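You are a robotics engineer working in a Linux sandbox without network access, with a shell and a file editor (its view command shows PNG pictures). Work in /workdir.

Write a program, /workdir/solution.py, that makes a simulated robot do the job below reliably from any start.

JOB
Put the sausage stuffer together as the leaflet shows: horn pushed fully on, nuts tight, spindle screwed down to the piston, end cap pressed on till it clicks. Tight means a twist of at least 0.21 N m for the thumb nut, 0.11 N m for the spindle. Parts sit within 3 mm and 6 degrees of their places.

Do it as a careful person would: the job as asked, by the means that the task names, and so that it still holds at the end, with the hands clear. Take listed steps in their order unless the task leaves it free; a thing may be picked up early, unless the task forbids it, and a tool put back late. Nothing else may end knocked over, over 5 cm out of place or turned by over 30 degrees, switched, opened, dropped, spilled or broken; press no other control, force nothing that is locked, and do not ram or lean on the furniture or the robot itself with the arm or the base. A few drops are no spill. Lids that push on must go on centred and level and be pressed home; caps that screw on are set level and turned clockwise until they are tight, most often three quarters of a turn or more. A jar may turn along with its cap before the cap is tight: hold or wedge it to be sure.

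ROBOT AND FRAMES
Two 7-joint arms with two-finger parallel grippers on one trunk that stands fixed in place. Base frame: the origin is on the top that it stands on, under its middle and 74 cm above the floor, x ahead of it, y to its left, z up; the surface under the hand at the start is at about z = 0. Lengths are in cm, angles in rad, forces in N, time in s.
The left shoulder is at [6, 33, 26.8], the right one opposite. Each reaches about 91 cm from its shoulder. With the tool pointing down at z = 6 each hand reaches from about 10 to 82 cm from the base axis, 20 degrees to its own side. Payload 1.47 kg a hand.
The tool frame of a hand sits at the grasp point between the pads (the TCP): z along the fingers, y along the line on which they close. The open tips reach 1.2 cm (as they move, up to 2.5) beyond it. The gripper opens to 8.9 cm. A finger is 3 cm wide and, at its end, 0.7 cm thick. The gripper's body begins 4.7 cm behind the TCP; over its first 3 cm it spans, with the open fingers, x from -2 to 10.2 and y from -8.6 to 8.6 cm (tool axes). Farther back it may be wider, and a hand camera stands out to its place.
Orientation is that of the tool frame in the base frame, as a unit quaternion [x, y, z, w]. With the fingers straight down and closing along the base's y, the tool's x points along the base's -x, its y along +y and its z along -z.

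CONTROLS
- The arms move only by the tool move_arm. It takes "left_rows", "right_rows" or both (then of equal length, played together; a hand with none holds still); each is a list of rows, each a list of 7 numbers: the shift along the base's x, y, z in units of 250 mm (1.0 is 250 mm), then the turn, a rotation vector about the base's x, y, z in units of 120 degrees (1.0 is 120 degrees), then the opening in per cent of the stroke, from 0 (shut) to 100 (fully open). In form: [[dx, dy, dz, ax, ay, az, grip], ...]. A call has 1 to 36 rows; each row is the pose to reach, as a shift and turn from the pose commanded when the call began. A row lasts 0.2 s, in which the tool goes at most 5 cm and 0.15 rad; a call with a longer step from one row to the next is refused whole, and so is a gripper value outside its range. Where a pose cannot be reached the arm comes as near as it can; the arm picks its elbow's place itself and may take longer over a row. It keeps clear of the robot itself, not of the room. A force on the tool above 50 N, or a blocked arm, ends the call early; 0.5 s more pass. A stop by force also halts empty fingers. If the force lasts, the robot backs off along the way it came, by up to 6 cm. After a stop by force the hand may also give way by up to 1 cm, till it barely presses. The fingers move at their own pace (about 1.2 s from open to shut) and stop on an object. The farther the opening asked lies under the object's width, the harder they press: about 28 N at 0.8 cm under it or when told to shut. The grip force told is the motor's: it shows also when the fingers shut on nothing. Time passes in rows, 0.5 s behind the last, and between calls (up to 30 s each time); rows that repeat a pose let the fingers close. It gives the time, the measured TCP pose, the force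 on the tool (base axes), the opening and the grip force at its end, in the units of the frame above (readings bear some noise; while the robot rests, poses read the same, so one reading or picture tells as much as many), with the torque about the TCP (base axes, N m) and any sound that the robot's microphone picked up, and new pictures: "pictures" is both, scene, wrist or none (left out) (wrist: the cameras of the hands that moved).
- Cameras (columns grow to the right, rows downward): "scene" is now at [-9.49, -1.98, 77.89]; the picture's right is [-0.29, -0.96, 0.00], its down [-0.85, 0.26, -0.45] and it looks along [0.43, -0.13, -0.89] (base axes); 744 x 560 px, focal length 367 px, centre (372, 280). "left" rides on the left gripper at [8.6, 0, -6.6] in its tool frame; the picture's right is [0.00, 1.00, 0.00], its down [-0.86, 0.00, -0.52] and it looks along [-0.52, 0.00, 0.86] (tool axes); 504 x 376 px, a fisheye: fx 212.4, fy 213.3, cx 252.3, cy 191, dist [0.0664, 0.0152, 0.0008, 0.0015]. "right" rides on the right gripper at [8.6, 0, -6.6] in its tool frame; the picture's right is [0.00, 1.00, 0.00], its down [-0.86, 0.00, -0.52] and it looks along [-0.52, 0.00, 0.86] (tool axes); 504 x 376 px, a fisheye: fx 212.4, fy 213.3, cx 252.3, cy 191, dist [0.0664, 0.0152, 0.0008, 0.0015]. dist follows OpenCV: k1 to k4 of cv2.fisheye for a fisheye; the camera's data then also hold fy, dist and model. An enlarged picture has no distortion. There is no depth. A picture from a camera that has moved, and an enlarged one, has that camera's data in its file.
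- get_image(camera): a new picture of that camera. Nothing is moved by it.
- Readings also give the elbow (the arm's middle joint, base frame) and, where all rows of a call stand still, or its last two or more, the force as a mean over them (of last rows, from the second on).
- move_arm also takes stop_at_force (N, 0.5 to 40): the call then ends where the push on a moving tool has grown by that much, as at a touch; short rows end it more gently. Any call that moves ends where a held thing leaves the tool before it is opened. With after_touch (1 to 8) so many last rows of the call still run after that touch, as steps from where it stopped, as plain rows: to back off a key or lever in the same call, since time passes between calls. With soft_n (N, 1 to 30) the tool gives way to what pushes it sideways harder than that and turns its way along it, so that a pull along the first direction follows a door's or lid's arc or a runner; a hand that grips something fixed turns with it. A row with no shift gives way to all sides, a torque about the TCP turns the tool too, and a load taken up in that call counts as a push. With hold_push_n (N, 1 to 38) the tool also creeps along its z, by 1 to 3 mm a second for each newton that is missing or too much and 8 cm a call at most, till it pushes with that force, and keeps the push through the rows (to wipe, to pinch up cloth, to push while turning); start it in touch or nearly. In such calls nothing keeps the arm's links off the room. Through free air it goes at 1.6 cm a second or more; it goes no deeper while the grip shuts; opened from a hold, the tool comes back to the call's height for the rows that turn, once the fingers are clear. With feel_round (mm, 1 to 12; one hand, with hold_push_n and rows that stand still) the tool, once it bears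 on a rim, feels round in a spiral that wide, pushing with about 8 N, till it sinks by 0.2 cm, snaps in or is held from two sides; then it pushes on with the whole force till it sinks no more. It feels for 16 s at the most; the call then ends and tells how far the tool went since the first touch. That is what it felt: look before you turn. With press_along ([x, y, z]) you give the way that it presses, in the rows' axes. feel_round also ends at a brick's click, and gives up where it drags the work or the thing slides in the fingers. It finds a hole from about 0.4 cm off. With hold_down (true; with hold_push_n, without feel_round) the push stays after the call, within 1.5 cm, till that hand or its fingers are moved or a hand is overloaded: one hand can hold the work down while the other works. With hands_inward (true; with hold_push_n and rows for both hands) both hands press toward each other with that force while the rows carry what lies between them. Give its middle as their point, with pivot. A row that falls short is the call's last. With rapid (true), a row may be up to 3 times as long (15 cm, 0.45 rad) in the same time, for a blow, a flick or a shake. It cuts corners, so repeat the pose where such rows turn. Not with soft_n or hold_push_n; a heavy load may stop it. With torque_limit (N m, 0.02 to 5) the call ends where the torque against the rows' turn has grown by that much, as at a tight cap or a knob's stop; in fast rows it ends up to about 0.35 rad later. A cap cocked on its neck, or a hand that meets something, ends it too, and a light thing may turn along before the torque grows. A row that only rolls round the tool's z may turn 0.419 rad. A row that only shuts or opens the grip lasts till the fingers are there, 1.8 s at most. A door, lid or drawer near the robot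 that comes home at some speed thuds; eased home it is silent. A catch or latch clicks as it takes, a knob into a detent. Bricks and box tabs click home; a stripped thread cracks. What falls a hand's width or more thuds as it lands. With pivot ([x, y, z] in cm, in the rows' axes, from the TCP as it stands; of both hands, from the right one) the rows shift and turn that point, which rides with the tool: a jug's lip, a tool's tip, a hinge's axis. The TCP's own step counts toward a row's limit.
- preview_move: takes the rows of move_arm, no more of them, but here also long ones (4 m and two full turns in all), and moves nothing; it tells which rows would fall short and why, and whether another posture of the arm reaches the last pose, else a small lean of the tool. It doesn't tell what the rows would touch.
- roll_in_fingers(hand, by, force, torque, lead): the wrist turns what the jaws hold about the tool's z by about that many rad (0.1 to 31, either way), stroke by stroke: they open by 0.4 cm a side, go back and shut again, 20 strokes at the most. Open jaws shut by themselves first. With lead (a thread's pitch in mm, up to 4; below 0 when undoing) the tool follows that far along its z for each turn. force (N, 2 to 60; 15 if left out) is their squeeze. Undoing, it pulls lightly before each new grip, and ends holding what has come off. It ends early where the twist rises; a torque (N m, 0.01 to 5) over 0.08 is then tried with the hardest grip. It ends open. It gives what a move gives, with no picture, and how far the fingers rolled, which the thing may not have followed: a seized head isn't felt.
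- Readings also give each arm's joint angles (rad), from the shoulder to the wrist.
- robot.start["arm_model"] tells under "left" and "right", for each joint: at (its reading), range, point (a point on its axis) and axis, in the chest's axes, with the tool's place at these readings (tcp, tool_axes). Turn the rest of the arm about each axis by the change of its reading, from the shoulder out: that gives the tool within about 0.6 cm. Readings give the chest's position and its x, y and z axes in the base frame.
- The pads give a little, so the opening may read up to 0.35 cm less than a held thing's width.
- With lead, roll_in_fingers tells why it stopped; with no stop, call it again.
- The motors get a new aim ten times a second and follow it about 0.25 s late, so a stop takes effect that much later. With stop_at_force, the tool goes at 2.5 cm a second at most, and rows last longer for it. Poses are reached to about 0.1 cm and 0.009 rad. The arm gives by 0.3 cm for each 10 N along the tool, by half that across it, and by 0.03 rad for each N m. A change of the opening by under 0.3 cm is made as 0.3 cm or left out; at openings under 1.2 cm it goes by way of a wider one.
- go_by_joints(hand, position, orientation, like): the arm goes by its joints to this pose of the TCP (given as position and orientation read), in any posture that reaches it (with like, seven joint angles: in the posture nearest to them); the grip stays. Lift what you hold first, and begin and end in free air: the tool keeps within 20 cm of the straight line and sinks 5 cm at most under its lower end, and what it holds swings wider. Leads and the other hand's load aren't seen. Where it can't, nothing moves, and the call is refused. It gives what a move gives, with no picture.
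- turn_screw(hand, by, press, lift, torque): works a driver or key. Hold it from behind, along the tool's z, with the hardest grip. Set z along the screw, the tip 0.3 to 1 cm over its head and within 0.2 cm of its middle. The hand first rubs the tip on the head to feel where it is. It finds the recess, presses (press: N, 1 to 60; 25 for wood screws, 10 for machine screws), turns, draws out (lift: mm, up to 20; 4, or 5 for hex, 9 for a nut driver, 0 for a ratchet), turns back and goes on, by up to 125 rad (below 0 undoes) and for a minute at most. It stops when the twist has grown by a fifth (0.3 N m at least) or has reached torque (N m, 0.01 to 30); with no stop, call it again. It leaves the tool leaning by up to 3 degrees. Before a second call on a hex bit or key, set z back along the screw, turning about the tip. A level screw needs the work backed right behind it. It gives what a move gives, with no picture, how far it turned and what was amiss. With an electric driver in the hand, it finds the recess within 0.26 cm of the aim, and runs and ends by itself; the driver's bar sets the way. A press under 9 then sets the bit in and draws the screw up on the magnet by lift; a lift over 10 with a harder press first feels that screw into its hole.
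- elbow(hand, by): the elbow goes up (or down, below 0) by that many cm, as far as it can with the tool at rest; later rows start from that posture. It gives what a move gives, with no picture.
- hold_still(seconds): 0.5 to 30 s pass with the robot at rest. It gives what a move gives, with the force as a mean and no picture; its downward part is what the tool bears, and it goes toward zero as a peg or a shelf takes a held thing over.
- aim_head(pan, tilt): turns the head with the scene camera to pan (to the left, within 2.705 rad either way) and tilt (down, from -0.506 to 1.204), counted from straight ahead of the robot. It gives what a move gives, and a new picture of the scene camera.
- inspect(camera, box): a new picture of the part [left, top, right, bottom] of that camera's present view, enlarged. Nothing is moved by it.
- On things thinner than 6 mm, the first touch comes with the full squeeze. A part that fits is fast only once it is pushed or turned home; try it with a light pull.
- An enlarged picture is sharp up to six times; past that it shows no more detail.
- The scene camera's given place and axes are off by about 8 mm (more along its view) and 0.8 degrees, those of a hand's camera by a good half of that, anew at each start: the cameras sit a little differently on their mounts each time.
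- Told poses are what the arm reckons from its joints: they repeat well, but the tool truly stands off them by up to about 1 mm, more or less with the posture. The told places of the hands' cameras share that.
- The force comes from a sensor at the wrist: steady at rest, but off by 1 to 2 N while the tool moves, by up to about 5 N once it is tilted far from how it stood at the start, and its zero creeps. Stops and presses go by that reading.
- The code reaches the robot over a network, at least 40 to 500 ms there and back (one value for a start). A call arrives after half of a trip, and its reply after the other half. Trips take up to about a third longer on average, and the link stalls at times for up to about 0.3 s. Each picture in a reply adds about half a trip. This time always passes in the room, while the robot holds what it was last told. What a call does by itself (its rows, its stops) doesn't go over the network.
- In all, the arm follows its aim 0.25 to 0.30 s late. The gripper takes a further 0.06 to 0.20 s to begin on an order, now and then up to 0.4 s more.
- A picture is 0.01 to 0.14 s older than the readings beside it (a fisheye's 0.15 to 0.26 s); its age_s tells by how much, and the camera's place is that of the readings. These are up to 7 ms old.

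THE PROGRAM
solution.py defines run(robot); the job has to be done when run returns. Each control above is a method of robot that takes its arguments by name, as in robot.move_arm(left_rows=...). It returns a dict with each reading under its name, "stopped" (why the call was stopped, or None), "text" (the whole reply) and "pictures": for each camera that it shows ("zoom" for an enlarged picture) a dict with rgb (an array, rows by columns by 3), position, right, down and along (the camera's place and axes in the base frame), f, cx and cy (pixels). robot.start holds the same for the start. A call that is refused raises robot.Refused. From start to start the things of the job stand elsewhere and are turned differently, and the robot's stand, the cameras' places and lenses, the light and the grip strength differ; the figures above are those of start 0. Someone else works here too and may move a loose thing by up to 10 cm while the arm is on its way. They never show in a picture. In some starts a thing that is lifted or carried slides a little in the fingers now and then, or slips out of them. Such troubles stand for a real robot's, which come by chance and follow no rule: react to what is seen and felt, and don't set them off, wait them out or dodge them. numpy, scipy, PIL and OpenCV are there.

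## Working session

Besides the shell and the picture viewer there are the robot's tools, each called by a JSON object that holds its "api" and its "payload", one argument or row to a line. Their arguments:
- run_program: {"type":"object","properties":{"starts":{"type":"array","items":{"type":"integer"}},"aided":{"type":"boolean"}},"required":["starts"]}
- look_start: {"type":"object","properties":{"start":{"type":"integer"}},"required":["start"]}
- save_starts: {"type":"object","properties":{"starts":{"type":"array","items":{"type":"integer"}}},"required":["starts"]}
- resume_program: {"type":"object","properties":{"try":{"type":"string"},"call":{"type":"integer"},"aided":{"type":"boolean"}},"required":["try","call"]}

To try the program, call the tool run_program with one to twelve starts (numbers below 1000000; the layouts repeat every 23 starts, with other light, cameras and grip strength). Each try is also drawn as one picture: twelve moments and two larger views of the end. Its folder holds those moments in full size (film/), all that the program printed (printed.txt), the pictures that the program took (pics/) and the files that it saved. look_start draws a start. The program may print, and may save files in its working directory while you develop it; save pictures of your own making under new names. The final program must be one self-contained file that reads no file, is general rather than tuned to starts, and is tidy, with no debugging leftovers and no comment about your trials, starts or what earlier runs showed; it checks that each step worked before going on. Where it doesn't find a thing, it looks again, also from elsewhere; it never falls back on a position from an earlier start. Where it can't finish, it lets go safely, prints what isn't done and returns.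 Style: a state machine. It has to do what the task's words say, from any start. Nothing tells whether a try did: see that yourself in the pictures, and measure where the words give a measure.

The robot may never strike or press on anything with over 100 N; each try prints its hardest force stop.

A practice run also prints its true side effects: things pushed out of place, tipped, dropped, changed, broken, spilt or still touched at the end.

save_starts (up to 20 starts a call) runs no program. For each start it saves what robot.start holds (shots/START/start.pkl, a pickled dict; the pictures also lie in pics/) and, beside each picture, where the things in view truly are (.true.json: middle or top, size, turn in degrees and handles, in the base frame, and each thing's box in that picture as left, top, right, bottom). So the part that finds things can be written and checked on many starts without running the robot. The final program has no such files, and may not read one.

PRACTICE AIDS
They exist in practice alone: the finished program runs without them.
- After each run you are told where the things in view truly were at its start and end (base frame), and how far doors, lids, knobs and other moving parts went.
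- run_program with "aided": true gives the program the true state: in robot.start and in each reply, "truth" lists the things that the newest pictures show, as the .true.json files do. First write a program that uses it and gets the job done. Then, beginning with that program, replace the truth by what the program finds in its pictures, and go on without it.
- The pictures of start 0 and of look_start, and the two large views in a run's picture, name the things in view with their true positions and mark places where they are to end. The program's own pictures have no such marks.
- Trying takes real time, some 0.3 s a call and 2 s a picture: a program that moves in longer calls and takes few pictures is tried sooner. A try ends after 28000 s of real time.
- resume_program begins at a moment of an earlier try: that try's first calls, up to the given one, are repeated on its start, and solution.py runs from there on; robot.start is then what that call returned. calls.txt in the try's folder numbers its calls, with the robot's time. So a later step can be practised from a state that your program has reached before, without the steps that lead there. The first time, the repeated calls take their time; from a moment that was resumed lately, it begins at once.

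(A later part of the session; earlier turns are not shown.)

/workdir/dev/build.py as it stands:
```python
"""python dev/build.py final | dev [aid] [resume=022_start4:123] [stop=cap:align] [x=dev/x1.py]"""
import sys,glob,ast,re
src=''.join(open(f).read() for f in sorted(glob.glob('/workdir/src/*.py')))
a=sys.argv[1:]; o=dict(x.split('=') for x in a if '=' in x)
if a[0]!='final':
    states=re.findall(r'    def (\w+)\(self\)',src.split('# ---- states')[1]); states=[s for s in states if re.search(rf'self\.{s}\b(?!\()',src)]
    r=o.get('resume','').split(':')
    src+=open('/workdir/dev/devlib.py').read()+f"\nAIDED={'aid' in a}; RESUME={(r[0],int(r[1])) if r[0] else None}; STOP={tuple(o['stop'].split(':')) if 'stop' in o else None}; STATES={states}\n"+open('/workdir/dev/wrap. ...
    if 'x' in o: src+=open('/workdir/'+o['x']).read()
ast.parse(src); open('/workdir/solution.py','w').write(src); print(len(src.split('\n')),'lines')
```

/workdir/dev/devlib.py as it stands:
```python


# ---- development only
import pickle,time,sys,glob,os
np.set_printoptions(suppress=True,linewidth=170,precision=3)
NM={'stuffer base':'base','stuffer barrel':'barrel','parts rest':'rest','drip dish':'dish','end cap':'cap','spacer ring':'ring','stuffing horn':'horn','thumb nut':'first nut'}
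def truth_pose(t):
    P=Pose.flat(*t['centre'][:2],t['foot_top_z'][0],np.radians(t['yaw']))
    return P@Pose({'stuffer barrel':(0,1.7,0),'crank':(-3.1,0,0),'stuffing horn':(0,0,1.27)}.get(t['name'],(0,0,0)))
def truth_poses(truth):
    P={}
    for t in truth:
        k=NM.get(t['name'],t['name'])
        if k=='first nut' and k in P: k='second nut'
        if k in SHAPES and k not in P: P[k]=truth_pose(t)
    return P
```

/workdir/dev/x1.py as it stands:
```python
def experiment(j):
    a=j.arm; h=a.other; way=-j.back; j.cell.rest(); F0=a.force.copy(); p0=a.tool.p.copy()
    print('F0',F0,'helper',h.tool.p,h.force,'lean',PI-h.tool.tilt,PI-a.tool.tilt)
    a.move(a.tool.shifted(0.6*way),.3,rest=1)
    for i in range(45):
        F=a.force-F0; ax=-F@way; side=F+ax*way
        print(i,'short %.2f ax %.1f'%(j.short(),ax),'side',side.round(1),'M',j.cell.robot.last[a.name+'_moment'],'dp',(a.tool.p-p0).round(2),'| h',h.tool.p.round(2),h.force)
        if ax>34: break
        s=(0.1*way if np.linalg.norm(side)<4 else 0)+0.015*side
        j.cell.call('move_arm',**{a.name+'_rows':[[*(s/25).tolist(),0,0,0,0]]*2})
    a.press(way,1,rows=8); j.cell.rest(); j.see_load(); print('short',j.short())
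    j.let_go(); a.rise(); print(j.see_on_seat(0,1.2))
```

```bash
cd /workdir && cat src/e_arm.py
```

```text
# ---------------------------------------------------------------------- arms

class Trouble(Exception):
    """A step did not go as planned."""


SWIVELS = vec(0.0, -0.35, 0.35, -0.7, 0.7, -1.1, 1.1)
PARKS = (-0.9, 2.0), (-0.4, 1.0), (-0.1, 0.7)       # lean of the upper arm, bend of the elbow
BENDS = vec([1, 0, 0, 0, 0, 0, 0], [0, 0.6, 0, 0, 0, -0.6, 0], [0, 0, 0, 0.6, 0, -0.6, 0], [-0.7, 0, 0.7, 0, 0, 0, 0],
            [0, 0, 0, 0, 0, 0, 1])      # changes of posture that keep the hand about upright
MAST = [drum(4.2, 0, 62), drum(6.0, 0, 2), box((-6, 6.8), (-2.4, 2.4), (9.5, 10.6)), box((-16, 2), (-8, 8), (62, 90)),
        box((-60, 0), (-3, 3), (0, 62))]
CRUISE = 13.0
TABLE_TOP = box((-150, 150), (-150, 150), (-10, 0))
UNDER_CRUISE = box((-150, 150), (-150, 150), (-10, CRUISE - 2.5))
LEAST_SAFETY = 0.5
FINEST = 38.0       # pixels to the centimetre; finer pictures show knurls and bevels that the outlines leave out


class Arm:
    """Readings, clearance and motion of one arm. A safety is a clearance in units of the one that is wanted."""

    def __init__(self, cell, name):
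        start = cell.robot.start
        self.cell, self.name = cell, name
        self.chain = Chain(start["arm_model"][name], np.array(start["chest position"]), 1 if name == "right" else -1)
        self.read(start)
        self.grip = self.opening
        self.load = np.zeros((0, 4))     # spheres in the tool frame round what the hand holds
        self.upright = np.zeros(3)       # the axis of a load that is to be carried upright, in the tool frame
        self.lens = start["pictures"][name]
        self.eye = self.tool.inverse() @ Picture(self.lens).told
        self.mount = np.zeros(6)

    def read(self, reply):
        def get(key):
            return np.array(reply[f"{self.name}_{key}"])
        self.tool = Pose(get("position"), Rotation.from_quat(get("orientation")).as_matrix())
        self.q, self.force = get("joint angles"), get("ft_force")
        self.opening, self.squeeze = float(get("opening")), float(get("grip_force"))

    @property
    def other(self):
        return self.cell.arms["left" if self.name == "right" else "right"]

    @property
    def camera(self):
        return (self.tool @ self.eye).nudged(self.mount)

    def in_tool(self):
        return np.concatenate([gripper_balls(self.opening), self.load])

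    def body(self, q=None):
        return joined(self.chain.balls(self.q[None] if q is None else q, self.in_tool()))

    def swept(self, postures, opening):
        """The room that the arm takes in all of these postures."""
        centres, radii = joined(self.chain.balls(postures, gripper_balls(opening)))
        return centres.reshape(1, -1, 3), np.tile(radii, len(centres))

    def column(self):
        """The part of the arm that no posture moves aside."""
        centres, radii = self.body()
        return np.r_[centres[0, :5], self.chain.points[1:2]][None], np.r_[radii[:5], 5.7]

    def safety(self, q, in_tool, things, other, margin, upright=np.zeros(3)):
        """How safe each posture is in each of seven respects; the hand wants `margin` from the things."""
        near, middle, hand = self.chain.balls(q, in_tool)
        centres, radii = joined([(near[0][:, 5:], near[1][5:]), middle, hand])
        upper_arm, forearm = (middle[0][:, :2], middle[1][:2]), (middle[0][:, -2:], middle[1][-2:])
        return np.stack([
            (gap_between(hand, joined([near, upper_arm])) - 1.6) / 1.6,
            gap_between(forearm, near) / 1.0,
            (gap_between((centres, radii), other) - 1.6) / 1.6,
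            (self.cell.room.distance(centres) - radii).min(1) / 2.0,
            (things.distance(hand[0]) - hand[1]).min(1) / margin,
            (self.chain.slack(q) - 0.01) / 0.08,
            1.5 - 2 * np.linalg.norm((self.chain.forward(q)[3] @ upright)[:, :2], axis=1)], 1)

    def rate(self, ways, opening, solids, spin=False, beside=None):
        """For each way (a few tool poses in a row) its cost and its best postures; no way through costs inf.
        With `spin`, the hand also has to be free to roll all round at the last pose; `beside` is the room that
        the other arm takes meanwhile."""
        leaning = np.array([tool_lean(way[-1]) for way in ways])
        keys = np.array([np.r_[way[0].p, way[-1].p, way[-1].R.ravel()] for way in ways]).round(3) + 0.0
        _, first, same = np.unique(keys, axis=0, return_index=True, return_inverse=True)
        ways, same = [ways[i] for i in first], same.ravel()

        def stacked(k):
            return (np.repeat([way[k].p for way in ways], len(SWIVELS), 0),
                    np.repeat([way[k].R for way in ways], len(SWIVELS), 0))

        q, found = self.chain.postures(*stacked(0), np.tile(SWIVELS, len(ways)))
        postures = [q]
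        for k in range(1, len(ways[0])):
            q, reached = self.chain.solve(q, *stacked(k), rounds=7)
            postures.append(q)
            found &= reached
        rolled = [np.c_[q[:, :6], np.full(len(q), roll)] for roll in np.linspace(-2.9, 2.9, 12)] if spin else []
        surroundings = gripper_balls(opening), Solids(solids), beside or self.other.column(), 0.8
        safety = np.where(found & np.repeat(leaning[first] < 1.0, len(SWIVELS)), 1.5, 0.0)
        for q in postures[::-1] + rolled:
            alive = safety >= LEAST_SAFETY
            if alive.any():
                safety[alive] = np.minimum(safety[alive], self.safety(q[alive], *surroundings).min(1))
        cost = 10 * (1.5 - safety) + np.abs(postures[0][:, 2]) + 0.2 * np.abs(postures[0] - self.q).sum(1)
        cost = np.where(safety >= LEAST_SAFETY, cost, np.inf).reshape(len(ways), -1)
        best = cost.argmin(1) + np.arange(len(ways)) * len(SWIVELS)
        return cost.min(1)[same] + 6 * leaning, np.stack(postures, 1)[best][same]

    def parks(self):
        """Postures that hold the hand high over the arm's own foot."""
        return np.array([[azimuth, lean, 0, bend, 0, 2.0, self.q[6].clip(-2.8, 2.8)]
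                         for azimuth in np.linspace(-2.8, 2.8, 17) for lean, bend in PARKS])

    def route(self, goal, solids):
        """A list of postures that leads to the goal, high over the table and clear of everything. Two trees of
        paths grow from the ends toward random postures, ever farther from the straight way, until they meet."""
        centres, radii = self.other.body()
        surroundings = self.in_tool(), Solids(solids + [UNDER_CRUISE]), (centres, radii + 1.5), 2.5, self.upright
        ends = np.array([self.q, goal])
        at_ends = self.safety(ends, *surroundings)

        def reach(a, b, wanted):
            way = np.linspace(a, b, 2 + int(np.abs(b - a).max() / 0.03))
            near_ends = at_ends - 0.15 + 0.7 * np.abs(way[:, None] - ends).max(2, keepdims=True)
            blocked = np.flatnonzero(np.any(self.safety(way, *surroundings) < np.minimum(near_ends.min(1), wanted), 1))
            return way[max(blocked[0] - 4, 0)] if len(blocked) else b

        dice, trees = np.random.default_rng(self.cell.calls), ([[ends[0]]], [[ends[1]]])
        for attempt in range(900):
            wanted, spread = np.interp(attempt, (300, 900), (1.0, 0.6)), min(attempt / 100, 0.8)
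            shares = dice.uniform(-0.3, 1.3, 3).clip(0, 1)[[0, 1, 1, 1, 1, 1, 2]]
            target = ends[0] + shares * (ends[1] - ends[0]) + spread * dice.normal(size=5) @ BENDS if attempt else goal
            for tree in trees[::-1 if attempt % 2 else 1]:
                path = min(tree, key=lambda path: np.linalg.norm((path[-1] - target)[:6]))
                target = reach(path[-1], target, wanted)
                tree.append(path + [target])
            if trees[0][-1][-1] is trees[1][-1][-1]:
                path, route = trees[0][-1] + trees[1][-1][-2::-1], [0]
                while route[-1] < len(path) - 1:
                    route.append(next((k for k in range(len(path) - 1, route[-1] + 1, -1)
                                       if reach(path[route[-1]], path[k], wanted) is path[k]), route[-1] + 1))
                return [path[k] for k in route]
        raise Trouble(f"the {self.name} arm finds no clear route")

    def follow(self, route, leg):
        """Goes through a route in legs short enough to be taken as they are planned. Tells whether it got to the
        end."""
        for a, b in zip(route, route[1:]):
            change = np.abs(b - a)
            legs = int(np.ceil(max(change[:6].max(), change[6] / 3) / leg)) if change.max() > 2e-3 else 0
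            for q in np.linspace(a, b, legs + 1)[1:]:
                stopped = self.glide(q) if len(self.load) else None
                if not stopped and (not len(self.load) or np.abs(q - self.q).max() > 0.1):
                    try:
                        stopped = self.swing(q)
                    except Trouble:
                        return False
                if stopped:
                    raise Trouble(f"the {self.name} arm was {stopped}")
                if np.ptp(self.chain.forward(np.array([q, self.q]))[0], axis=0).max() > 5:
                    return False
        return True

    def swing(self, goal):
        """Goes to a posture by the joints. Tells why it stopped, if it did."""
        tool = self.chain.pose(goal)
        return self.cell.call("go_by_joints", hand=self.name, like=goal.tolist(), position=tool.p.tolist(),
                              orientation=Rotation.from_matrix(tool.R).as_quat().tolist())["stopped"]

    def glide(self, goal):
        """Carries at a gentle pace along the way that the tool takes to a posture. Tells why it stopped, if it did."""
        _, _, p, R = self.chain.forward(np.linspace(self.q, goal, 21))
        shifts, turns = np.diff(p, axis=0), turn_of(R[1:] @ R[:-1].transpose(0, 2, 1))
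        rows = 20 * np.linalg.norm([shifts / 2.0, turns / 0.12], axis=2).max()
        _, _, p, R = self.chain.forward(np.linspace(self.q, goal, 2 + min(int(rows), 35)))
        return self.play(p[1:] - p[0], turn_of(R[1:] @ R[0].T))["stopped"]

    def go(self, goal, solids):
        legs = (0.5, 0.4, 0.3) if len(self.load) else (0.8, 0.5, 0.3)
        if not any(self.follow(self.route(goal, solids), leg) for leg in legs):
            raise Trouble(f"the {self.name} arm doesn't keep to its route")

    def park(self, solids, other_postures=None):
        """Parks where the arm hides little of the table, or leaves room for these postures of the other arm."""
        q = self.parks()
        ways = np.linspace(self.q, q, 9)[2:].reshape(-1, 7)
        safety = self.safety(ways, self.in_tool(), Solids(solids), self.other.column(), 2.5).min(1).reshape(-1, len(q))
        body = self.body(q)
        cost = 0.3 * np.abs(q - self.q).sum(1) + 10 * np.maximum(1.5 - safety[-1], 0) + 4 * (safety.min(0) < 1)
        if other_postures is None:
            cost += 20 * screened(self.cell.head, self.cell.spots, body).mean(1)
        else:
            needed = self.other.swept(other_postures, STROKE)
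            cost += 3 * np.maximum(6 - gap_between((body[0][:, 5:], body[1][5:]), needed), 0)
        for goal in q[np.argsort(cost)[:3]]:
            try:
                if np.abs(goal - self.q).max() > 0.1:
                    self.go(goal, solids)
                return
            except Trouble as trouble:
                print(trouble)
        raise Trouble(f"the {self.name} arm cannot get out of the way")

    def play(self, shifts, turns, **options):
        grips = np.full(len(shifts), np.clip(100 * self.grip / STROKE, 0, 100))
        rows = np.c_[shifts / 25, turns / (2 * PI / 3), grips].tolist()
        return self.cell.call("move_arm", **{f"{self.name}_rows": rows}, **options)

    def move(self, tool, step=3.0, rest=0, **options):
        """Goes straight to a pose, `step` cm a row, and stays there for `rest` rows."""
        shift, spin = tool.p - self.tool.p, turn_of(tool.R @ self.tool.R.T)
        count = min(int(np.ceil(max(1, np.linalg.norm(shift) / step, np.linalg.norm(spin) / 0.12))), 36 - rest)
        shares = np.minimum(np.arange(1, count + rest + 1) / count, 1)[:, None]
        return self.play(shares * shift, shares * spin, **options)

    def settle_at(self, tool, step=2.0):
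        """Goes to a pose as exactly as the arm can."""
        for _ in range(3):
            stopped = self.move(tool, step, rest=1, stop_at_force=8)["stopped"]
            miss = np.abs(self.tool.p - tool.p).max()
            if stopped or miss < 0.045:
                break
        if stopped or miss > 0.2:
            raise Trouble(f"the {self.name} hand is {miss:.1f} cm off its aim: {stopped}")

    def rise(self):
        """Takes the hand, and what it holds, straight up to the cruising height."""
        height = lowest(self.tool, self.in_tool())
        if height < 30:
            self.move(self.tool.shifted(max(CRUISE - height, 5.0) * UP), rest=1)

    def drive(self, way, force, depth, stay=False):
        """Pushes this way in small steps that give way to the sides, up to a force or a depth, and eases off again
        unless it is to stay. Gives the force reached."""
        start, unloaded, asked = self.tool.p, self.force, np.zeros(3)
        for _ in range(80):
            push = (unloaded - self.force) @ way
            aside = self.force - unloaded + push * way
            if push > force or (self.tool.p - start) @ way > depth:
                break
            step = 0.12 * way * (np.linalg.norm(aside) < 4) + 0.015 * aside
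            self.move(self.tool.shifted(step), rest=1)
            asked += step
        if not stay:
            self.move(self.tool.shifted(self.tool.p - start - asked), 0.4, rest=1)
        return push

        self.grip = opening
        self.move(self.tool)

    def look(self, points):
        """An enlarged picture of the hand's camera that takes in these points."""
        pixels = lens_pixels(self.lens, self.camera.inverse() @ points)
        size = np.array(self.lens["rgb"].shape[1::-1])
        low = np.clip(pixels.min(0) - 2, 0, size - 12)
        high = np.clip(pixels.max(0) + 2, low + 12, size)
        zoom = self.cell.zoom(self.name, low, high)
        distance = np.median(np.linalg.norm(points - self.camera.p, axis=1))
        return Picture(resized(zoom, min(1.0, FINEST * distance / zoom["f"])), self.mount)

    def screens(self):
        return placed(self.tool, gripper_screens(self.opening))


class Cell:
    """The robot with its two arms, and the table and walls around it."""

    def __init__(self, robot):
        self.robot, self.calls, self.heard = robot, 0, ""
        self.arms = {name: Arm(self, name) for name in HANDS}
        self.head = np.array(robot.start["pictures"]["scene"]["position"])
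        self.table = self.room = self.counter = self.spots = self.patches = None

    def call(self, control, **arguments):
        self.calls += 1
        try:
            reply = getattr(self.robot, control)(**arguments)
        except self.robot.Refused as refusal:
            raise Trouble(f"{control} was refused: {refusal}") from refusal
        self.heard += str(reply.get("heard", ""))
        if control != "inspect":
            for arm in self.arms.values():
                arm.read(reply)
        return reply

    def zoom(self, camera, low, high):
        return self.call("inspect", camera=camera, box=[int(v) for v in (*low, *high)])["pictures"]["zoom"]

    def rest(self):
        """Lets the arms and the pictures catch up."""
        self.call("hold_still", seconds=0.5)

    def set_table(self, table):
        """Walls stand at the table's back and right, a counter with things on it at its left."""
        depth, width = TABLE_HALF
        self.table = table
        self.room = Solids(MAST + placed(table, [box((depth, 200), (-200, 200), (0, 300)),
                                                 box((-200, 200), (-200, -width - 1.5), (0, 300))]))
        self.counter = placed(table, [box((-depth, depth), (width + 3, 200), (0, 26))])
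        spots = table @ level_grid(np.arange(3 - depth, depth, 3.0), np.arange(3 - width, width, 3.0)).reshape(-1, 3)
        feet = [arm.chain.foot for arm in self.arms.values()] + [vec(0, 0, 0)]
        self.spots = spots[(spots[:, 0] > -3) & np.all([np.linalg.norm(spots - foot, axis=1) > 7 for foot in feet], 0)]
        ticks = np.arange(-1.25, 1.5, 0.5)
        self.patches = self.spots[:, None] + level_grid(ticks, ticks).reshape(-1, 3) @ table.R.T

    def body(self):
        """Spheres that fill out those parts of the robot that can hide the table."""
        mast = np.r_[np.arange(0, 25, 3.0)[:, None] * UP, list(product((0, 2.7, 5.4), (-1.2, 1.2), [10.5]))]
        return joined([arm.body() for arm in self.arms.values()] + [(mast[None], np.full(len(mast), 2.6))])
```

```bash
cd /workdir && python dev/build.py final && python -m pyflakes solution.py 2>/dev/null; diff old/final_043.py solution.py; cp solution.py old/final_044.py; rm -rf /tmp/src_044; cp -r src /tmp/src_044
```

```text
2278 lines
2187c2187,2188
<         self.scene.poses["spindle"] = Pose.flat(*place, found.yaw if support > SEEN else yaw)
---
>         twist = wrap(found.yaw - yaw, PI / 3) if support > SEEN else 0.0
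>         self.scene.poses["spindle"] = Pose.flat(*place, yaw + twist)
```

{"api": "run_program", "payload": {
  "starts": [172,173,174,175,176,177,178,179,180,181,182,183]
}}

```text
start 172: the program ran to its end; ended at 1436 s after 595 calls; force stops 0; side effects: none; picture: runs/044_start172/film.png
truly, at the start (base frame, cm): stuffer base middle [39.3, -19.6, 7.9], turned -9.0 degrees; drip dish middle [18.6, -59.0, 1.1], turned 163.0 degrees; stuffer barrel middle [19.3, -31.7, 5.0], turned -54.0 degrees; stuffing horn middle [26.7, 4.6, 2.7], turned -76.0 degrees; piston middle [45.6, -62.7, 2.1], turned 4.0 degrees; crossbar middle [40.3, -40.4, 0.6], turned 72.0 degrees; spacer ring middle [36.5, 19.3, 0.4], turned -154.0 degrees; crank middle [43.0, 1.0, 2.2], turned 144.0 degrees; thumb nut middle [25.1, -44.1, 0.7], turned 177.0 degrees; thumb nut middle [23.9, -13.7, 0.7], turned 150.0 degrees; spindle middle [28.2, -1.8, 6.6], turned -76.0 degrees; end cap middle [14.1, -2.9, 0.9], turned 31.0 degrees; parts rest middle [27.3, 1.6, 1.6], turned -76.0 degrees; leaflet middle [60.6, -17.9, 13.3], turned -90.0 degrees
truly, at the end (base frame, cm): stuffer base middle [39.3, -19.6, 7.9], turned -9.0 degrees; drip dish middle [38.4, -25.9, 2.1], turned -115.0 degrees; stuffer barrel middle [39.7, -16.9, 6.0], turned -9.0 degrees; stuffing horn middle [38.8, -23.2, 5.2], turned -7.0 degrees; piston middle [40.0, -15.2, 9.9], turned 54.0 degrees; crossbar middle [40.0, -15.1, 13.6], turned 171.0 degrees; spacer ring middle [40.0, -15.1, 21.3], turned 169.0 degrees; crank middle [43.1, -15.5, 23.8], turned -8.0 degrees; thumb nut middle [45.7, -16.1, 14.9], turned -173.0 degrees; thumb nut middle [34.3, -14.3, 14.9], turned 115.0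 degrees; spindle middle [40.0, -15.1, 18.0], turned -128.0 degrees; end cap middle [40.0, -15.1, 23.6], turned -6.0 degrees
The stuffer is put together.

start 173: the program ran to its end; ended at 1420 s after 603 calls; force stops 0; side effects: none; picture: runs/044_start173/film.png
truly, at the start (base frame, cm): stuffer base middle [29.9, 4.0, 7.9], turned -87.0 degrees; drip dish middle [9.8, 2.3, 1.1], turned -38.0 degrees; stuffer barrel middle [31.5, -14.3, 5.0], turned -132.0 degrees; stuffing horn middle [33.6, 25.2, 2.7], turned -86.0 degrees; piston middle [19.0, -38.3, 2.1], turned 9.0 degrees; crossbar middle [45.0, -29.5, 0.6], turned -80.0 degrees; spacer ring middle [25.1, 20.1, 0.4], turned -166.0 degrees; crank middle [46.7, -3.3, 2.2], turned -91.0 degrees; thumb nut middle [41.5, -16.0, 0.7], turned -51.0 degrees; thumb nut middle [37.8, -24.7, 0.7], turned 24.0 degrees; spindle middle [34.0, 18.8, 6.6], turned -86.0 degrees; end cap middle [46.3, 24.3, 0.9], turned -65.0 degrees; parts rest middle [33.7, 22.2, 1.6], turned -86.0 degrees; leaflet middle [61.3, -0.2, 13.3], turned -91.0 degrees
truly, at the end (base frame, cm): stuffer base middle [29.9, 4.0, 7.9], turned -88.0 degrees; drip dish middle [23.6, 3.7, 2.1], turned -95.0 degrees; stuffer barrel middle [32.6, 4.1, 6.0], turned -88.0 degrees; stuffing horn middle [26.2, 3.9, 5.2], turned -88.0 degrees; piston middle [34.4, 4.1, 9.9], turned 74.0 degrees; crossbar middle [34.4, 4.2, 13.6], turned -88.0 degrees; spacer ring middle [34.4, 4.2, 21.3], turned 166.0 degrees; crank middle [34.6, 1.1, 23.8], turned -86.0 degrees; thumb nut middle [34.2, 9.9, 14.9], turned -61.0 degrees; thumb nut middle [34.7, -1.6, 14.9], turned 29.0 degrees; spindle middle [34.4, 4.2, 18.0], turned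 -86.0 degrees; end cap middle [34.4, 4.2, 23.6], turned -60.0 degrees
The stuffer is put together.

start 174: the program ran to its end; ended at 1404 s after 616 calls; force stops 0; side effects: none; picture: runs/044_start174/film.png
truly, at the start (base frame, cm): stuffer base middle [30.2, -11.8, 7.9], turned -92.0 degrees; stuffer barrel middle [8.1, -20.3, 5.0], turned 154.0 degrees; stuffing horn middle [33.2, 8.5, 2.7], turned -84.0 degrees; piston middle [46.6, -42.2, 2.1], turned -47.0 degrees; crossbar middle [25.8, -28.3, 0.6], turned 15.0 degrees; spacer ring middle [23.7, 0.6, 0.4], turned 91.0 degrees; crank middle [19.8, 20.0, 2.2], turned 175.0 degrees; thumb nut middle [21.7, -49.6, 0.7], turned -112.0 degrees; thumb nut middle [40.8, -28.9, 0.7], turned 90.0 degrees; spindle middle [33.8, 2.0, 6.6], turned -84.0 degrees; end cap middle [49.1, 15.6, 0.9], turned 95.0 degrees; leaflet middle [59.2, -11.4, 13.3], turned -83.0 degrees; parts rest middle [33.4, 5.5, 1.6], turned -84.0 degrees
truly, at the end (base frame, cm): stuffer base middle [30.2, -11.8, 7.9], turned -92.0 degrees; drip dish middle [24.0, -11.5, 2.1], turned -12.0 degrees; stuffer barrel middle [33.1, -12.0, 6.0], turned -92.0 degrees; stuffing horn middle [26.6, -11.7, 5.1], turned -93.0 degrees; piston middle [34.9, -12.0, 9.9], turned 16.0 degrees; crossbar middle [34.7, -12.0, 13.6], turned 88.0 degrees; spacer ring middle [34.8, -12.0, 21.3], turned 60.0 degrees; crank middle [34.7, -15.2, 23.8], turned -90.0 degrees; thumb nut middle [35.0, -6.2, 14.9], turned -68.0 degrees; thumb nut middle [34.5, -17.8, 14.9], turned 71.0 degrees; spindle middle [34.7, -12.0, 18.0], turned -90.0 degrees; end cap middle [34.7, -12.0, 23.6], turned 95.0 degrees
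dish: it isn't where it was
piston: the fingers don't hold it (they are 0.0 cm apart)
The stuffer is put together.

start 175: the program ran to its end; ended at 1508 s after 655 calls; force stops 0; side effects: none; picture: runs/044_start175/film.png
truly, at the start (base frame, cm): stuffer base middle [32.9, -5.4, 7.9], turned -89.0 degrees; drip dish middle [30.1, -46.2, 1.1], turned -144.0 degrees; stuffer barrel middle [7.2, -21.4, 5.0], turned -82.0 degrees; stuffing horn middle [30.3, 15.2, 2.7], turned -118.0 degrees; piston middle [46.3, -37.9, 2.1], turned -15.0 degrees; crossbar middle [26.2, -30.2, 0.6], turned 173.0 degrees; spacer ring middle [45.3, 6.1, 0.4], turned 23.0 degrees; crank middle [11.6, 4.6, 2.2], turned -85.0 degrees; thumb nut middle [11.9, -7.7, 0.7], turned 77.0 degrees; thumb nut middle [37.2, -19.0, 0.7], turned 164.0 degrees; spindle middle [27.1, 9.5, 6.6], turned -118.0 degrees; end cap middle [18.4, 10.3, 0.9], turned -145.0 degrees; parts rest middle [28.8, 12.6, 1.6], turned -118.0 degrees; leaflet middle [60.0, -5.8, 13.3], turned -91.0 degrees
truly, at the end (base frame, cm): stuffer base middle [32.9, -5.4, 7.9], turned -89.0 degrees; drip dish middle [26.6, -5.5, 2.1], turned -53.0 degrees; stuffer barrel middle [35.7, -5.3, 6.0], turned -88.0 degrees; stuffing horn middle [29.2, -5.5, 5.2], turned -89.0 degrees; piston middle [37.4, -5.2, 9.9], turned 27.0 degrees; crossbar middle [37.4, -5.2, 13.6], turned -89.0 degrees; spacer ring middle [37.5, -5.2, 21.3], turned 27.0 degrees; crank middle [37.6, -8.4, 23.8], turned -86.0 degrees; thumb nut middle [37.5, -11.1, 14.9], turned 32.0 degrees; thumb nut middle [37.3, 0.5, 14.9], turned 176.0 degrees; spindle middle [37.4, -5.2, 18.0], turned -147.0 degrees; end cap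 middle [37.4, -5.2, 23.6], turned -141.0 degrees
piston: the right arm was stopped in row 8 (right hand): the held thing left the tool; the commanded pose is now the measured one
The stuffer is put together.

start 176: the program ran to its end; ended at 1399 s after 571 calls; force stops 0; side effects: none; picture: runs/044_start176/film.png
truly, at the start (base frame, cm): stuffer base middle [32.0, -16.3, 7.9], turned -59.0 degrees; drip dish middle [6.6, -22.2, 1.1], turned 30.0 degrees; stuffer barrel middle [12.0, -10.9, 5.0], turned -173.0 degrees; stuffing horn middle [21.5, 15.2, 2.7], turned -101.0 degrees; piston middle [28.9, -33.3, 2.1], turned 20.0 degrees; crossbar middle [42.3, -38.4, 0.6], turned -103.0 degrees; spacer ring middle [34.0, 16.7, 0.4], turned 41.0 degrees; crank middle [35.7, 6.0, 2.2], turned -162.0 degrees; thumb nut middle [14.6, -20.9, 0.7], turned -173.0 degrees; thumb nut middle [31.9, -43.4, 0.7], turned 101.0 degrees; spindle middle [20.2, 8.8, 6.6], turned -101.0 degrees; end cap middle [40.5, 12.6, 0.9], turned -34.0 degrees; leaflet middle [61.0, -10.1, 13.3], turned -90.0 degrees; parts rest middle [20.9, 12.3, 1.6], turned -101.0 degrees
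truly, at the end (base frame, cm): stuffer base middle [32.1, -16.3, 7.9], turned -59.0 degrees; drip dish middle [26.7, -19.6, 2.1], turned -90.0 degrees; stuffer barrel middle [34.4, -14.8, 6.0], turned -59.0 degrees; stuffing horn middle [28.9, -18.1, 5.2], turned -60.0 degrees; piston middle [36.0, -14.0, 9.9], turned 20.0 degrees; crossbar middle [36.0, -14.0, 13.6], turned -60.0 degrees; spacer ring middle [36.0, -14.1, 21.3], turned 11.0 degrees; crank middle [37.6, -16.7, 23.8], turned -59.0 degrees; thumb nut middle [33.0, -9.0, 14.9], turned -157.0 degrees; thumb nut middle [38.9, -19.0, 14.9], turned 111.0 degrees; spindle middle [36.0, -14.0, 18.0], turned -118.0 degrees; end cap middle [36.0, -14.0, 23.6], turned -63.0 degrees
The stuffer is put together.

start 177: the program ran to its end; ended at 1556 s after 653 calls; force stops 0; side effects: none; picture: runs/044_start177/film.png
truly, at the start (base frame, cm): stuffer base middle [22.1, -2.7, 7.9], turned -84.0 degrees; drip dish middle [9.6, -18.6, 1.1], turned -177.0 degrees; stuffer barrel middle [35.5, -17.6, 5.0], turned 94.0 degrees; stuffing horn middle [25.1, 21.8, 2.7], turned -80.0 degrees; piston middle [20.9, -48.0, 2.1], turned -28.0 degrees; crossbar middle [36.6, -29.1, 0.6], turned 136.0 degrees; spacer ring middle [39.8, 26.7, 0.4], turned 34.0 degrees; crank middle [38.9, 13.6, 2.2], turned 28.0 degrees; thumb nut middle [40.7, -44.7, 0.7], turned -36.0 degrees; thumb nut middle [25.8, -21.5, 0.7], turned -90.0 degrees; spindle middle [26.2, 15.4, 6.6], turned -80.0 degrees; end cap middle [15.5, 21.5, 0.9], turned -94.0 degrees; leaflet middle [56.1, -1.9, 13.3], turned -90.0 degrees; parts rest middle [25.6, 18.8, 1.6], turned -80.0 degrees
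truly, at the end (base frame, cm): stuffer base middle [22.1, -2.7, 7.9], turned -85.0 degrees; drip dish middle [15.8, -3.4, 2.1], turned -172.0 degrees; stuffer barrel middle [24.8, -2.4, 6.0], turned -85.0 degrees; stuffing horn middle [18.4, -3.0, 5.2], turned -84.0 degrees; piston middle [26.5, -2.2, 9.9], turned 37.0 degrees; crossbar middle [26.6, -2.2, 13.6], turned 95.0 degrees; spacer ring middle [26.6, -2.2, 21.3], turned 42.0 degrees; crank middle [27.0, -5.3, 23.8], turned -83.0 degrees; thumb nut middle [26.0, 3.5, 14.9], turned 9.0 degrees; thumb nut middle [27.1, -8.0, 14.9], turned -101.0 degrees; spindle middle [26.6, -2.2, 18.0], turned -83.0 degrees; end cap middle [26.6, -2.2, 23.6], turned -118.0 degrees
barrel: it isn't where it was
The stuffer is put together.

start 178: the program ran to its end; ended at 1421 s after 643 calls; force stops 0; side effects: none; picture: runs/044_start178/film.png
truly, at the start (base frame, cm): stuffer base middle [28.4, -6.1, 7.9], turned 0.0 degrees; drip dish middle [39.2, -52.7, 1.1], turned 145.0 degrees; stuffer barrel middle [9.5, -15.9, 5.0], turned -42.0 degrees; stuffing horn middle [31.2, 15.9, 2.7], turned -79.0 degrees; piston middle [15.5, -40.9, 2.1], turned -12.0 degrees; crossbar middle [41.9, -8.3, 0.6], turned 77.0 degrees; spacer ring middle [42.5, 3.8, 0.4], turned 61.0 degrees; crank middle [7.1, 9.1, 2.2], turned 2.0 degrees; thumb nut middle [31.0, -26.9, 0.7], turned -90.0 degrees; thumb nut middle [37.9, -22.2, 0.7], turned -127.0 degrees; spindle middle [32.3, 9.5, 6.6], turned -79.0 degrees; end cap middle [19.3, 20.8, 0.9], turned -68.0 degrees; leaflet middle [59.2, -5.8, 13.3], turned -96.0 degrees; parts rest middle [31.6, 12.9, 1.6], turned -79.0 degrees
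truly, at the end (base frame, cm): stuffer base middle [28.4, -6.1, 7.9], turned 0.0 degrees; drip dish middle [28.4, -12.3, 2.1], turned -155.0 degrees; stuffer barrel middle [28.4, -3.3, 6.0], turned 0.0 degrees; stuffing horn middle [28.5, -9.7, 5.1], turned 0.0 degrees; piston middle [28.5, -1.6, 9.9], turned 108.0 degrees; crossbar middle [28.5, -1.5, 13.6], turned 0.0 degrees; spacer ring middle [28.5, -1.5, 21.3], turned 61.0 degrees; crank middle [31.6, -1.5, 23.8], turned 0.0 degrees; thumb nut middle [34.2, -1.6, 14.9], turned -79.0 degrees; thumb nut middle [22.6, -1.6, 14.9], turned -117.0 degrees; spindle middle [28.5, -1.5, 18.0], turned -60.0 degrees; end cap middle [28.5, -1.5, 23.6], turned -98.0 degrees
The stuffer is put together.

start 179: the program ran to its end; ended at 2476 s after 1159 calls; force stops 0; side effects: none; picture: runs/044_start179/film.png
truly, at the start (base frame, cm): stuffer base middle [22.9, -13.1, 7.9], turned 133.0 degrees; drip dish middle [57.9, -42.1, 1.1], turned 81.0 degrees; stuffer barrel middle [34.8, -23.0, 5.0], turned -17.0 degrees; stuffing horn middle [10.2, 6.5, 2.7], turned -50.0 degrees; piston middle [27.2, -33.9, 2.1], turned -35.0 degrees; crossbar middle [37.0, -52.4, 0.6], turned -103.0 degrees; spacer ring middle [30.3, 1.0, 0.4], turned 7.0 degrees; crank middle [23.5, 9.6, 2.2], turned 40.0 degrees; thumb nut middle [51.4, -46.2, 0.7], turned 76.0 degrees; thumb nut middle [37.4, -4.4, 0.7], turned 106.0 degrees; spindle middle [14.3, 1.4, 6.6], turned -50.0 degrees; end cap middle [9.1, 24.0, 0.9], turned 174.0 degrees; leaflet middle [46.5, 11.1, 13.3], turned -44.0 degrees; parts rest middle [12.1, 4.1, 1.6], turned -50.0 degrees
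truly, at the end (base frame, cm): stuffer base middle [22.9, -13.1, 7.9], turned 132.0 degrees; drip dish middle [27.6, -8.8, 2.1], turned 154.0 degrees; stuffer barrel middle [20.9, -15.0, 6.0], turned 132.0 degrees; stuffing horn middle [25.6, -10.7, 5.2], turned 132.0 degrees; piston middle [19.7, -16.2, 9.9], turned -49.0 degrees; crossbar middle [19.7, -16.2, 13.6], turned -47.0 degrees; spacer ring middle [30.3, 1.0, 0.4], turned 7.0 degrees; crank middle [23.5, 9.6, 2.2], turned 40.0 degrees; thumb nut middle [23.5, -20.4, 14.9], turned 104.0 degrees; thumb nut middle [15.7, -11.9, 14.9], turned 102.0 degrees; spindle middle [19.7, -16.2, 18.4], turned -108.0 degrees; end cap middle [9.1, 24.0, 0.9], turned 174.0 degrees
piston: it isn't where it was
spindle: it doesn't come tight, 0.4 cm short
spindle: it doesn't come tight, 0.4 cm short
spindle: it doesn't come tight, 0.4 cm short
spindle: it doesn't come tight, 0.4 cm short
spindle: it doesn't come tight, 0.4 cm short
spindle: it doesn't come tight, 0.4 cm short
spindle: it doesn't come tight, 0.4 cm short
spindle: it doesn't come tight, 0.4 cm short
spindle: it doesn't come tight, 0.4 cm short
spindle: it doesn't come tight, 0.4 cm short
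spindle: it doesn't come tight, 0.4 cm short
spindle: it doesn't come tight, 0.4 cm short
spindle: it doesn't come tight, 0.4 cm short
spindle: it doesn't come tight, 0.4 cm short
spindle: it doesn't come tight, 0.4 cm short
spindle: it doesn't come tight, 0.4 cm short
Not done: spindle, ring, crank, cap

start 180: the program ran to its end; ended at 1259 s after 579 calls; force stops 0; side effects: none; picture: runs/044_start180/film.png
truly, at the start (base frame, cm): stuffer base middle [30.1, 13.8, 7.9], turned -88.0 degrees; drip dish middle [44.8, -2.7, 1.1], turned -65.0 degrees; stuffer barrel middle [28.4, -3.0, 5.0], turned -88.0 degrees; stuffing horn middle [37.5, 34.8, 2.7], turned -84.0 degrees; piston middle [11.3, -18.5, 2.1], turned 163.0 degrees; crossbar middle [41.8, -21.8, 0.6], turned -47.0 degrees; spacer ring middle [45.9, 19.0, 0.4], turned 50.0 degrees; crank middle [17.4, 35.8, 2.2], turned -63.0 degrees; thumb nut middle [37.1, -6.4, 0.7], turned 112.0 degrees; thumb nut middle [17.1, 0.5, 0.7], turned -179.0 degrees; spindle middle [38.1, 28.3, 6.6], turned -84.0 degrees; end cap middle [33.5, 51.2, 0.9], turned 121.0 degrees; leaflet middle [61.1, 13.1, 13.3], turned -90.0 degrees; parts rest middle [37.7, 31.8, 1.6], turned -84.0 degrees
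truly, at the end (base frame, cm): stuffer base middle [30.1, 13.8, 7.9], turned -88.0 degrees; drip dish middle [23.9, 13.6, 2.1], turned -32.0 degrees; stuffer barrel middle [32.8, 13.9, 6.0], turned -87.0 degrees; stuffing horn middle [26.4, 13.6, 5.2], turned -88.0 degrees; piston middle [34.6, 13.9, 9.9], turned -134.0 degrees; crossbar middle [34.7, 13.9, 13.6], turned -88.0 degrees; spacer ring middle [34.7, 14.0, 21.3], turned 54.0 degrees; crank middle [34.9, 10.8, 23.8], turned -86.0 degrees; thumb nut middle [34.4, 19.8, 14.9], turned 130.0 degrees; thumb nut middle [34.9, 8.2, 14.9], turned -162.0 degrees; spindle middle [34.7, 13.9, 18.0], turned -86.0 degrees; end cap middle [34.7, 13.9, 23.6], turned 67.0 degrees
The stuffer is put together.

start 181: the program ran to its end; ended at 1413 s after 632 calls; force stops 0; side effects: none; picture: runs/044_start181/film.png
truly, at the start (base frame, cm): stuffer base middle [28.6, 3.0, 7.9], turned -93.0 degrees; drip dish middle [12.1, -44.9, 1.1], turned -9.0 degrees; stuffer barrel middle [31.8, -31.3, 5.0], turned 94.0 degrees; stuffing horn middle [20.7, 23.2, 2.7], turned -74.0 degrees; piston middle [19.7, -11.0, 2.1], turned -87.0 degrees; crossbar middle [41.0, -16.9, 0.6], turned -71.0 degrees; spacer ring middle [44.4, -3.8, 0.4], turned -10.0 degrees; crank middle [42.4, 8.0, 2.2], turned 88.0 degrees; thumb nut middle [33.3, -10.5, 0.7], turned 60.0 degrees; thumb nut middle [7.6, -21.7, 0.7], turned -134.0 degrees; spindle middle [22.4, 16.9, 6.6], turned -74.0 degrees; end cap middle [41.5, 36.0, 0.9], turned 26.0 degrees; leaflet middle [60.6, 2.1, 13.3], turned -90.0 degrees; parts rest middle [21.4, 20.3, 1.6], turned -74.0 degrees
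truly, at the end (base frame, cm): stuffer base middle [28.7, 3.0, 7.9], turned -93.0 degrees; drip dish middle [22.3, 3.4, 2.1], turned 169.0 degrees; stuffer barrel middle [31.4, 2.9, 6.0], turned -93.0 degrees; stuffing horn middle [24.9, 3.2, 5.2], turned -93.0 degrees; piston middle [33.2, 2.8, 9.9], turned -90.0 degrees; crossbar middle [33.2, 2.8, 13.6], turned -93.0 degrees; spacer ring middle [33.2, 2.8, 21.3], turned -12.0 degrees; crank middle [33.2, -0.3, 23.8], turned -90.0 degrees; thumb nut middle [32.8, -3.0, 14.9], turned 43.0 degrees; thumb nut middle [33.5, 8.6, 14.9], turned 90.0 degrees; spindle middle [33.2, 2.8, 18.0], turned -90.0 degrees; end cap middle [33.2, 2.8, 23.6], turned -33.0 degrees
first nut: it isn't where it was
The stuffer is put together.

start 182: the program ran to its end; ended at 1421 s after 655 calls; force stops 0; side effects: none; picture: runs/044_start182/film.png
truly, at the start (base frame, cm): stuffer base middle [30.2, -6.3, 7.9], turned -89.0 degrees; drip dish middle [49.4, -40.1, 1.1], turned 6.0 degrees; stuffer barrel middle [15.3, -5.1, 5.0], turned -175.0 degrees; stuffing horn middle [26.5, 17.3, 2.7], turned -81.0 degrees; piston middle [41.8, -22.9, 2.1], turned -53.0 degrees; crossbar middle [27.5, -39.0, 0.6], turned 11.0 degrees; spacer ring middle [42.0, 14.4, 0.4], turned 173.0 degrees; crank middle [33.6, 26.5, 2.2], turned -175.0 degrees; thumb nut middle [33.2, -50.7, 0.7], turned -44.0 degrees; thumb nut middle [17.7, -23.0, 0.7], turned -173.0 degrees; spindle middle [27.4, 10.9, 6.6], turned -81.0 degrees; end cap middle [40.2, 6.2, 0.9], turned 131.0 degrees; parts rest middle [26.8, 14.4, 1.6], turned -81.0 degrees; leaflet middle [58.7, -7.5, 13.3], turned -89.0 degrees
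truly, at the end (base frame, cm): stuffer base middle [30.2, -6.3, 7.9], turned -89.0 degrees; drip dish middle [23.8, -6.4, 2.1], turned 97.0 degrees; stuffer barrel middle [33.0, -6.2, 6.0], turned -88.0 degrees; stuffing horn middle [26.5, -6.5, 5.1], turned -87.0 degrees; piston middle [34.7, -6.2, 9.9], turned -52.0 degrees; crossbar middle [34.7, -6.1, 13.6], turned 91.0 degrees; spacer ring middle [34.8, -6.1, 21.3], turned 169.0 degrees; crank middle [34.9, -9.3, 23.8], turned -87.0 degrees; thumb nut middle [34.8, -12.0, 14.9], turned 1.0 degrees; thumb nut middle [34.6, -0.4, 14.9], turned -158.0 degrees; spindle middle [34.7, -6.1, 18.0], turned -86.0 degrees; end cap middle [34.7, -6.1, 23.6], turned 134.0 degrees
crossbar: the fingers don't hold it (they are 0.0 cm apart)
ring: the fingers don't hold it (they are 0.0 cm apart)
ring: it isn't where it was
ring: it sticks 0.6 cm short
ring: it sticks 0.5 cm short
The stuffer is put together.

start 183: the program ran to its end; ended at 1342 s after 631 calls; force stops 0; side effects: none; picture: runs/044_start183/film.png
truly, at the start (base frame, cm): stuffer base middle [33.9, 11.6, 7.9], turned 2.0 degrees; drip dish middle [9.9, -13.6, 1.1], turned 5.0 degrees; stuffer barrel middle [14.3, -2.6, 5.0], turned -147.0 degrees; stuffing horn middle [32.4, 37.9, 2.7], turned -66.0 degrees; piston middle [40.6, -20.5, 2.1], turned 8.0 degrees; crossbar middle [32.1, -7.8, 0.6], turned 53.0 degrees; spacer ring middle [17.7, 34.2, 0.4], turned 119.0 degrees; crank middle [45.8, 19.8, 2.2], turned 90.0 degrees; thumb nut middle [13.0, -26.6, 0.7], turned 131.0 degrees; thumb nut middle [21.3, -23.8, 0.7], turned -93.0 degrees; spindle middle [34.9, 31.9, 6.6], turned -66.0 degrees; end cap middle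 [12.1, 16.8, 0.9], turned -130.0 degrees; leaflet middle [59.3, 11.8, 13.3], turned -91.0 degrees; parts rest middle [33.5, 35.1, 1.6], turned -66.0 degrees
truly, at the end (base frame, cm): stuffer base middle [33.9, 11.7, 7.9], turned 2.0 degrees; drip dish middle [34.1, 5.4, 2.1], turned 68.0 degrees; stuffer barrel middle [33.7, 14.4, 6.0], turned 2.0 degrees; stuffing horn middle [34.0, 8.0, 5.1], turned 3.0 degrees; piston middle [33.7, 16.2, 9.9], turned 39.0 degrees; crossbar middle [33.7, 16.2, 13.6], turned -178.0 degrees; spacer ring middle [33.7, 16.2, 21.3], turned 93.0 degrees; crank middle [36.8, 16.4, 23.8], turned 4.0 degrees; thumb nut middle [39.5, 16.4, 14.9], turned 144.0 degrees; thumb nut middle [27.9, 16.0, 14.9], turned -78.0 degrees; spindle middle [33.7, 16.2, 18.0], turned -116.0 degrees; end cap middle [33.7, 16.2, 23.6], turned -156.0 degrees
The stuffer is put together.
```

```bash
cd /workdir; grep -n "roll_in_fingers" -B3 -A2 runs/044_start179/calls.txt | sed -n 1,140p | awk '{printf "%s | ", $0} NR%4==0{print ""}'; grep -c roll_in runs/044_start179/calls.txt
```

```text
341-341 663.4 s move_arm | 342-342 664.9 s move_arm | 343-343 666.3 s move_arm | 344:344 733.2 s roll_in_fingers | 
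345-345 734.6 s hold_still | 346-346 735.2 s inspect | 347-347 736.9 s move_arm | 348:348 800.2 s roll_in_fingers | 
349-349 801.7 s hold_still | 350-350 802.1 s inspect | 351-351 803.9 s move_arm | 352-352 805.3 s move_arm | 
353:353 852.9 s roll_in_fingers | 354-354 854.5 s hold_still | 355-355 855.0 s inspect | -- | 
385-385 910.1 s inspect | 386-386 912.0 s move_arm | 387-387 913.5 s move_arm | 388:388 978.0 s roll_in_fingers | 
389-389 979.4 s hold_still | 390-390 980.0 s inspect | 391-391 981.7 s move_arm | 392-392 983.1 s move_arm | 
393:393 1045.2 s roll_in_fingers | 394-394 1046.7 s hold_still | 395-395 1047.2 s inspect | 396-396 1049.0 s move_arm | 
397-397 1050.4 s move_arm | 398:398 1086.1 s roll_in_fingers | 399-399 1087.6 s hold_still | 400-400 1088.1 s inspect | 
-- | 426-426 1134.6 s inspect | 427-427 1136.6 s move_arm | 428-428 1138.0 s move_arm | 
429:429 1204.2 s roll_in_fingers | 430-430 1205.7 s hold_still | 431-431 1206.2 s inspect | 432-432 1208.0 s move_arm | 
433-433 1209.4 s move_arm | 434-434 1210.8 s move_arm | 435:435 1214.0 s roll_in_fingers | 436-436 1215.5 s hold_still | 
437-437 1216.0 s inspect | 438-438 1218.3 s move_arm | 439-439 1219.8 s move_arm | 440-440 1221.2 s move_arm | 
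441:441 1224.0 s roll_in_fingers | 442-442 1225.6 s hold_still | 443-443 1226.1 s inspect | 444-444 1228.4 s move_arm | 
445-445 1229.8 s move_arm | 446-446 1231.2 s move_arm | 447:447 1234.1 s roll_in_fingers | 448-448 1235.6 s hold_still | 
449-449 1236.1 s inspect | 450-450 1238.5 s move_arm | 451-451 1239.9 s move_arm | 452-452 1241.3 s move_arm | 
453:453 1244.1 s roll_in_fingers | 454-454 1245.6 s hold_still | 455-455 1246.2 s inspect | 456-456 1248.5 s move_arm | 
457-457 1249.9 s move_arm | 458-458 1251.3 s move_arm | 459:459 1254.1 s roll_in_fingers | 460-460 1255.7 s hold_still | 
461-461 1256.2 s inspect | 462-462 1258.6 s move_arm | 463-463 1260.0 s move_arm | 464-464 1261.4 s move_arm | 
465:465 1264.2 s roll_in_fingers | 466-466 1265.7 s hold_still | 467-467 1266.2 s inspect | 468-468 1268.6 s move_arm | 
469-469 1270.0 s move_arm | 470:470 1272.8 s roll_in_fingers | 471-471 1274.3 s hold_still | 472-472 1274.8 s inspect | 
473-473 1277.2 s move_arm | 474-474 1278.6 s move_arm | 475-475 1280.1 s move_arm | 476:476 1282.9 s roll_in_fingers | 
477-477 1284.4 s hold_still | 478-478 1284.9 s inspect | -- | 481-481 1289.0 s inspect | 
482-482 1290.6 s move_arm | 483-483 1293.8 s move_arm | 484:484 1296.6 s roll_in_fingers | 485-485 1298.2 s hold_still | 
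486-486 1298.7 s inspect | 487-487 1301.0 s move_arm | 488-488 1302.5 s move_arm | 489:489 1305.3 s roll_in_fingers | 
490-490 1306.8 s hold_still | 491-491 1307.3 s inspect | 492-492 1309.6 s move_arm | 493-493 1311.1 s move_arm | 
494:494 1313.9 s roll_in_fingers | 495-495 1315.4 s hold_still | 496-496 1316.0 s inspect | 497-497 1318.2 s move_arm | 
498-498 1319.7 s move_arm | 499-499 1321.1 s move_arm | 500:500 1324.0 s roll_in_fingers | 501-501 1325.4 s hold_still | 
502-502 1325.9 s inspect | 503-503 1328.3 s move_arm | 504-504 1329.7 s move_arm | 505:505 1332.5 s roll_in_fingers | 
506-506 1334.0 s hold_still | 507-507 1334.5 s inspect | 508-508 1336.8 s move_arm | 509-509 1338.3 s move_arm | 
510-510 1339.8 s move_arm | 511:511 1342.6 s roll_in_fingers | 512-512 1344.1 s hold_still | 513-513 1344.6 s inspect | 
514-514 1346.9 s move_arm | 515-515 1348.4 s move_arm | 516-516 1349.8 s move_arm | 517:517 1352.6 s roll_in_fingers | 
518-518 1354.1 s hold_still | 519-519 1354.6 s inspect | 520-520 1357.0 s move_arm | 521:521 1359.8 s roll_in_fingers | 
522-522 1361.3 s hold_still | 523-523 1361.8 s inspect | 524-524 1364.1 s move_arm | 525-525 1365.6 s move_arm | 
526:526 1368.4 s roll_in_fingers | 527-527 1369.9 s hold_still | 528-528 1370.4 s inspect | -- | 
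531-531 1374.5 s inspect | 532-532 1376.1 s move_arm | 533-533 1379.3 s move_arm | 534:534 1382.4 s roll_in_fingers | 
150
```

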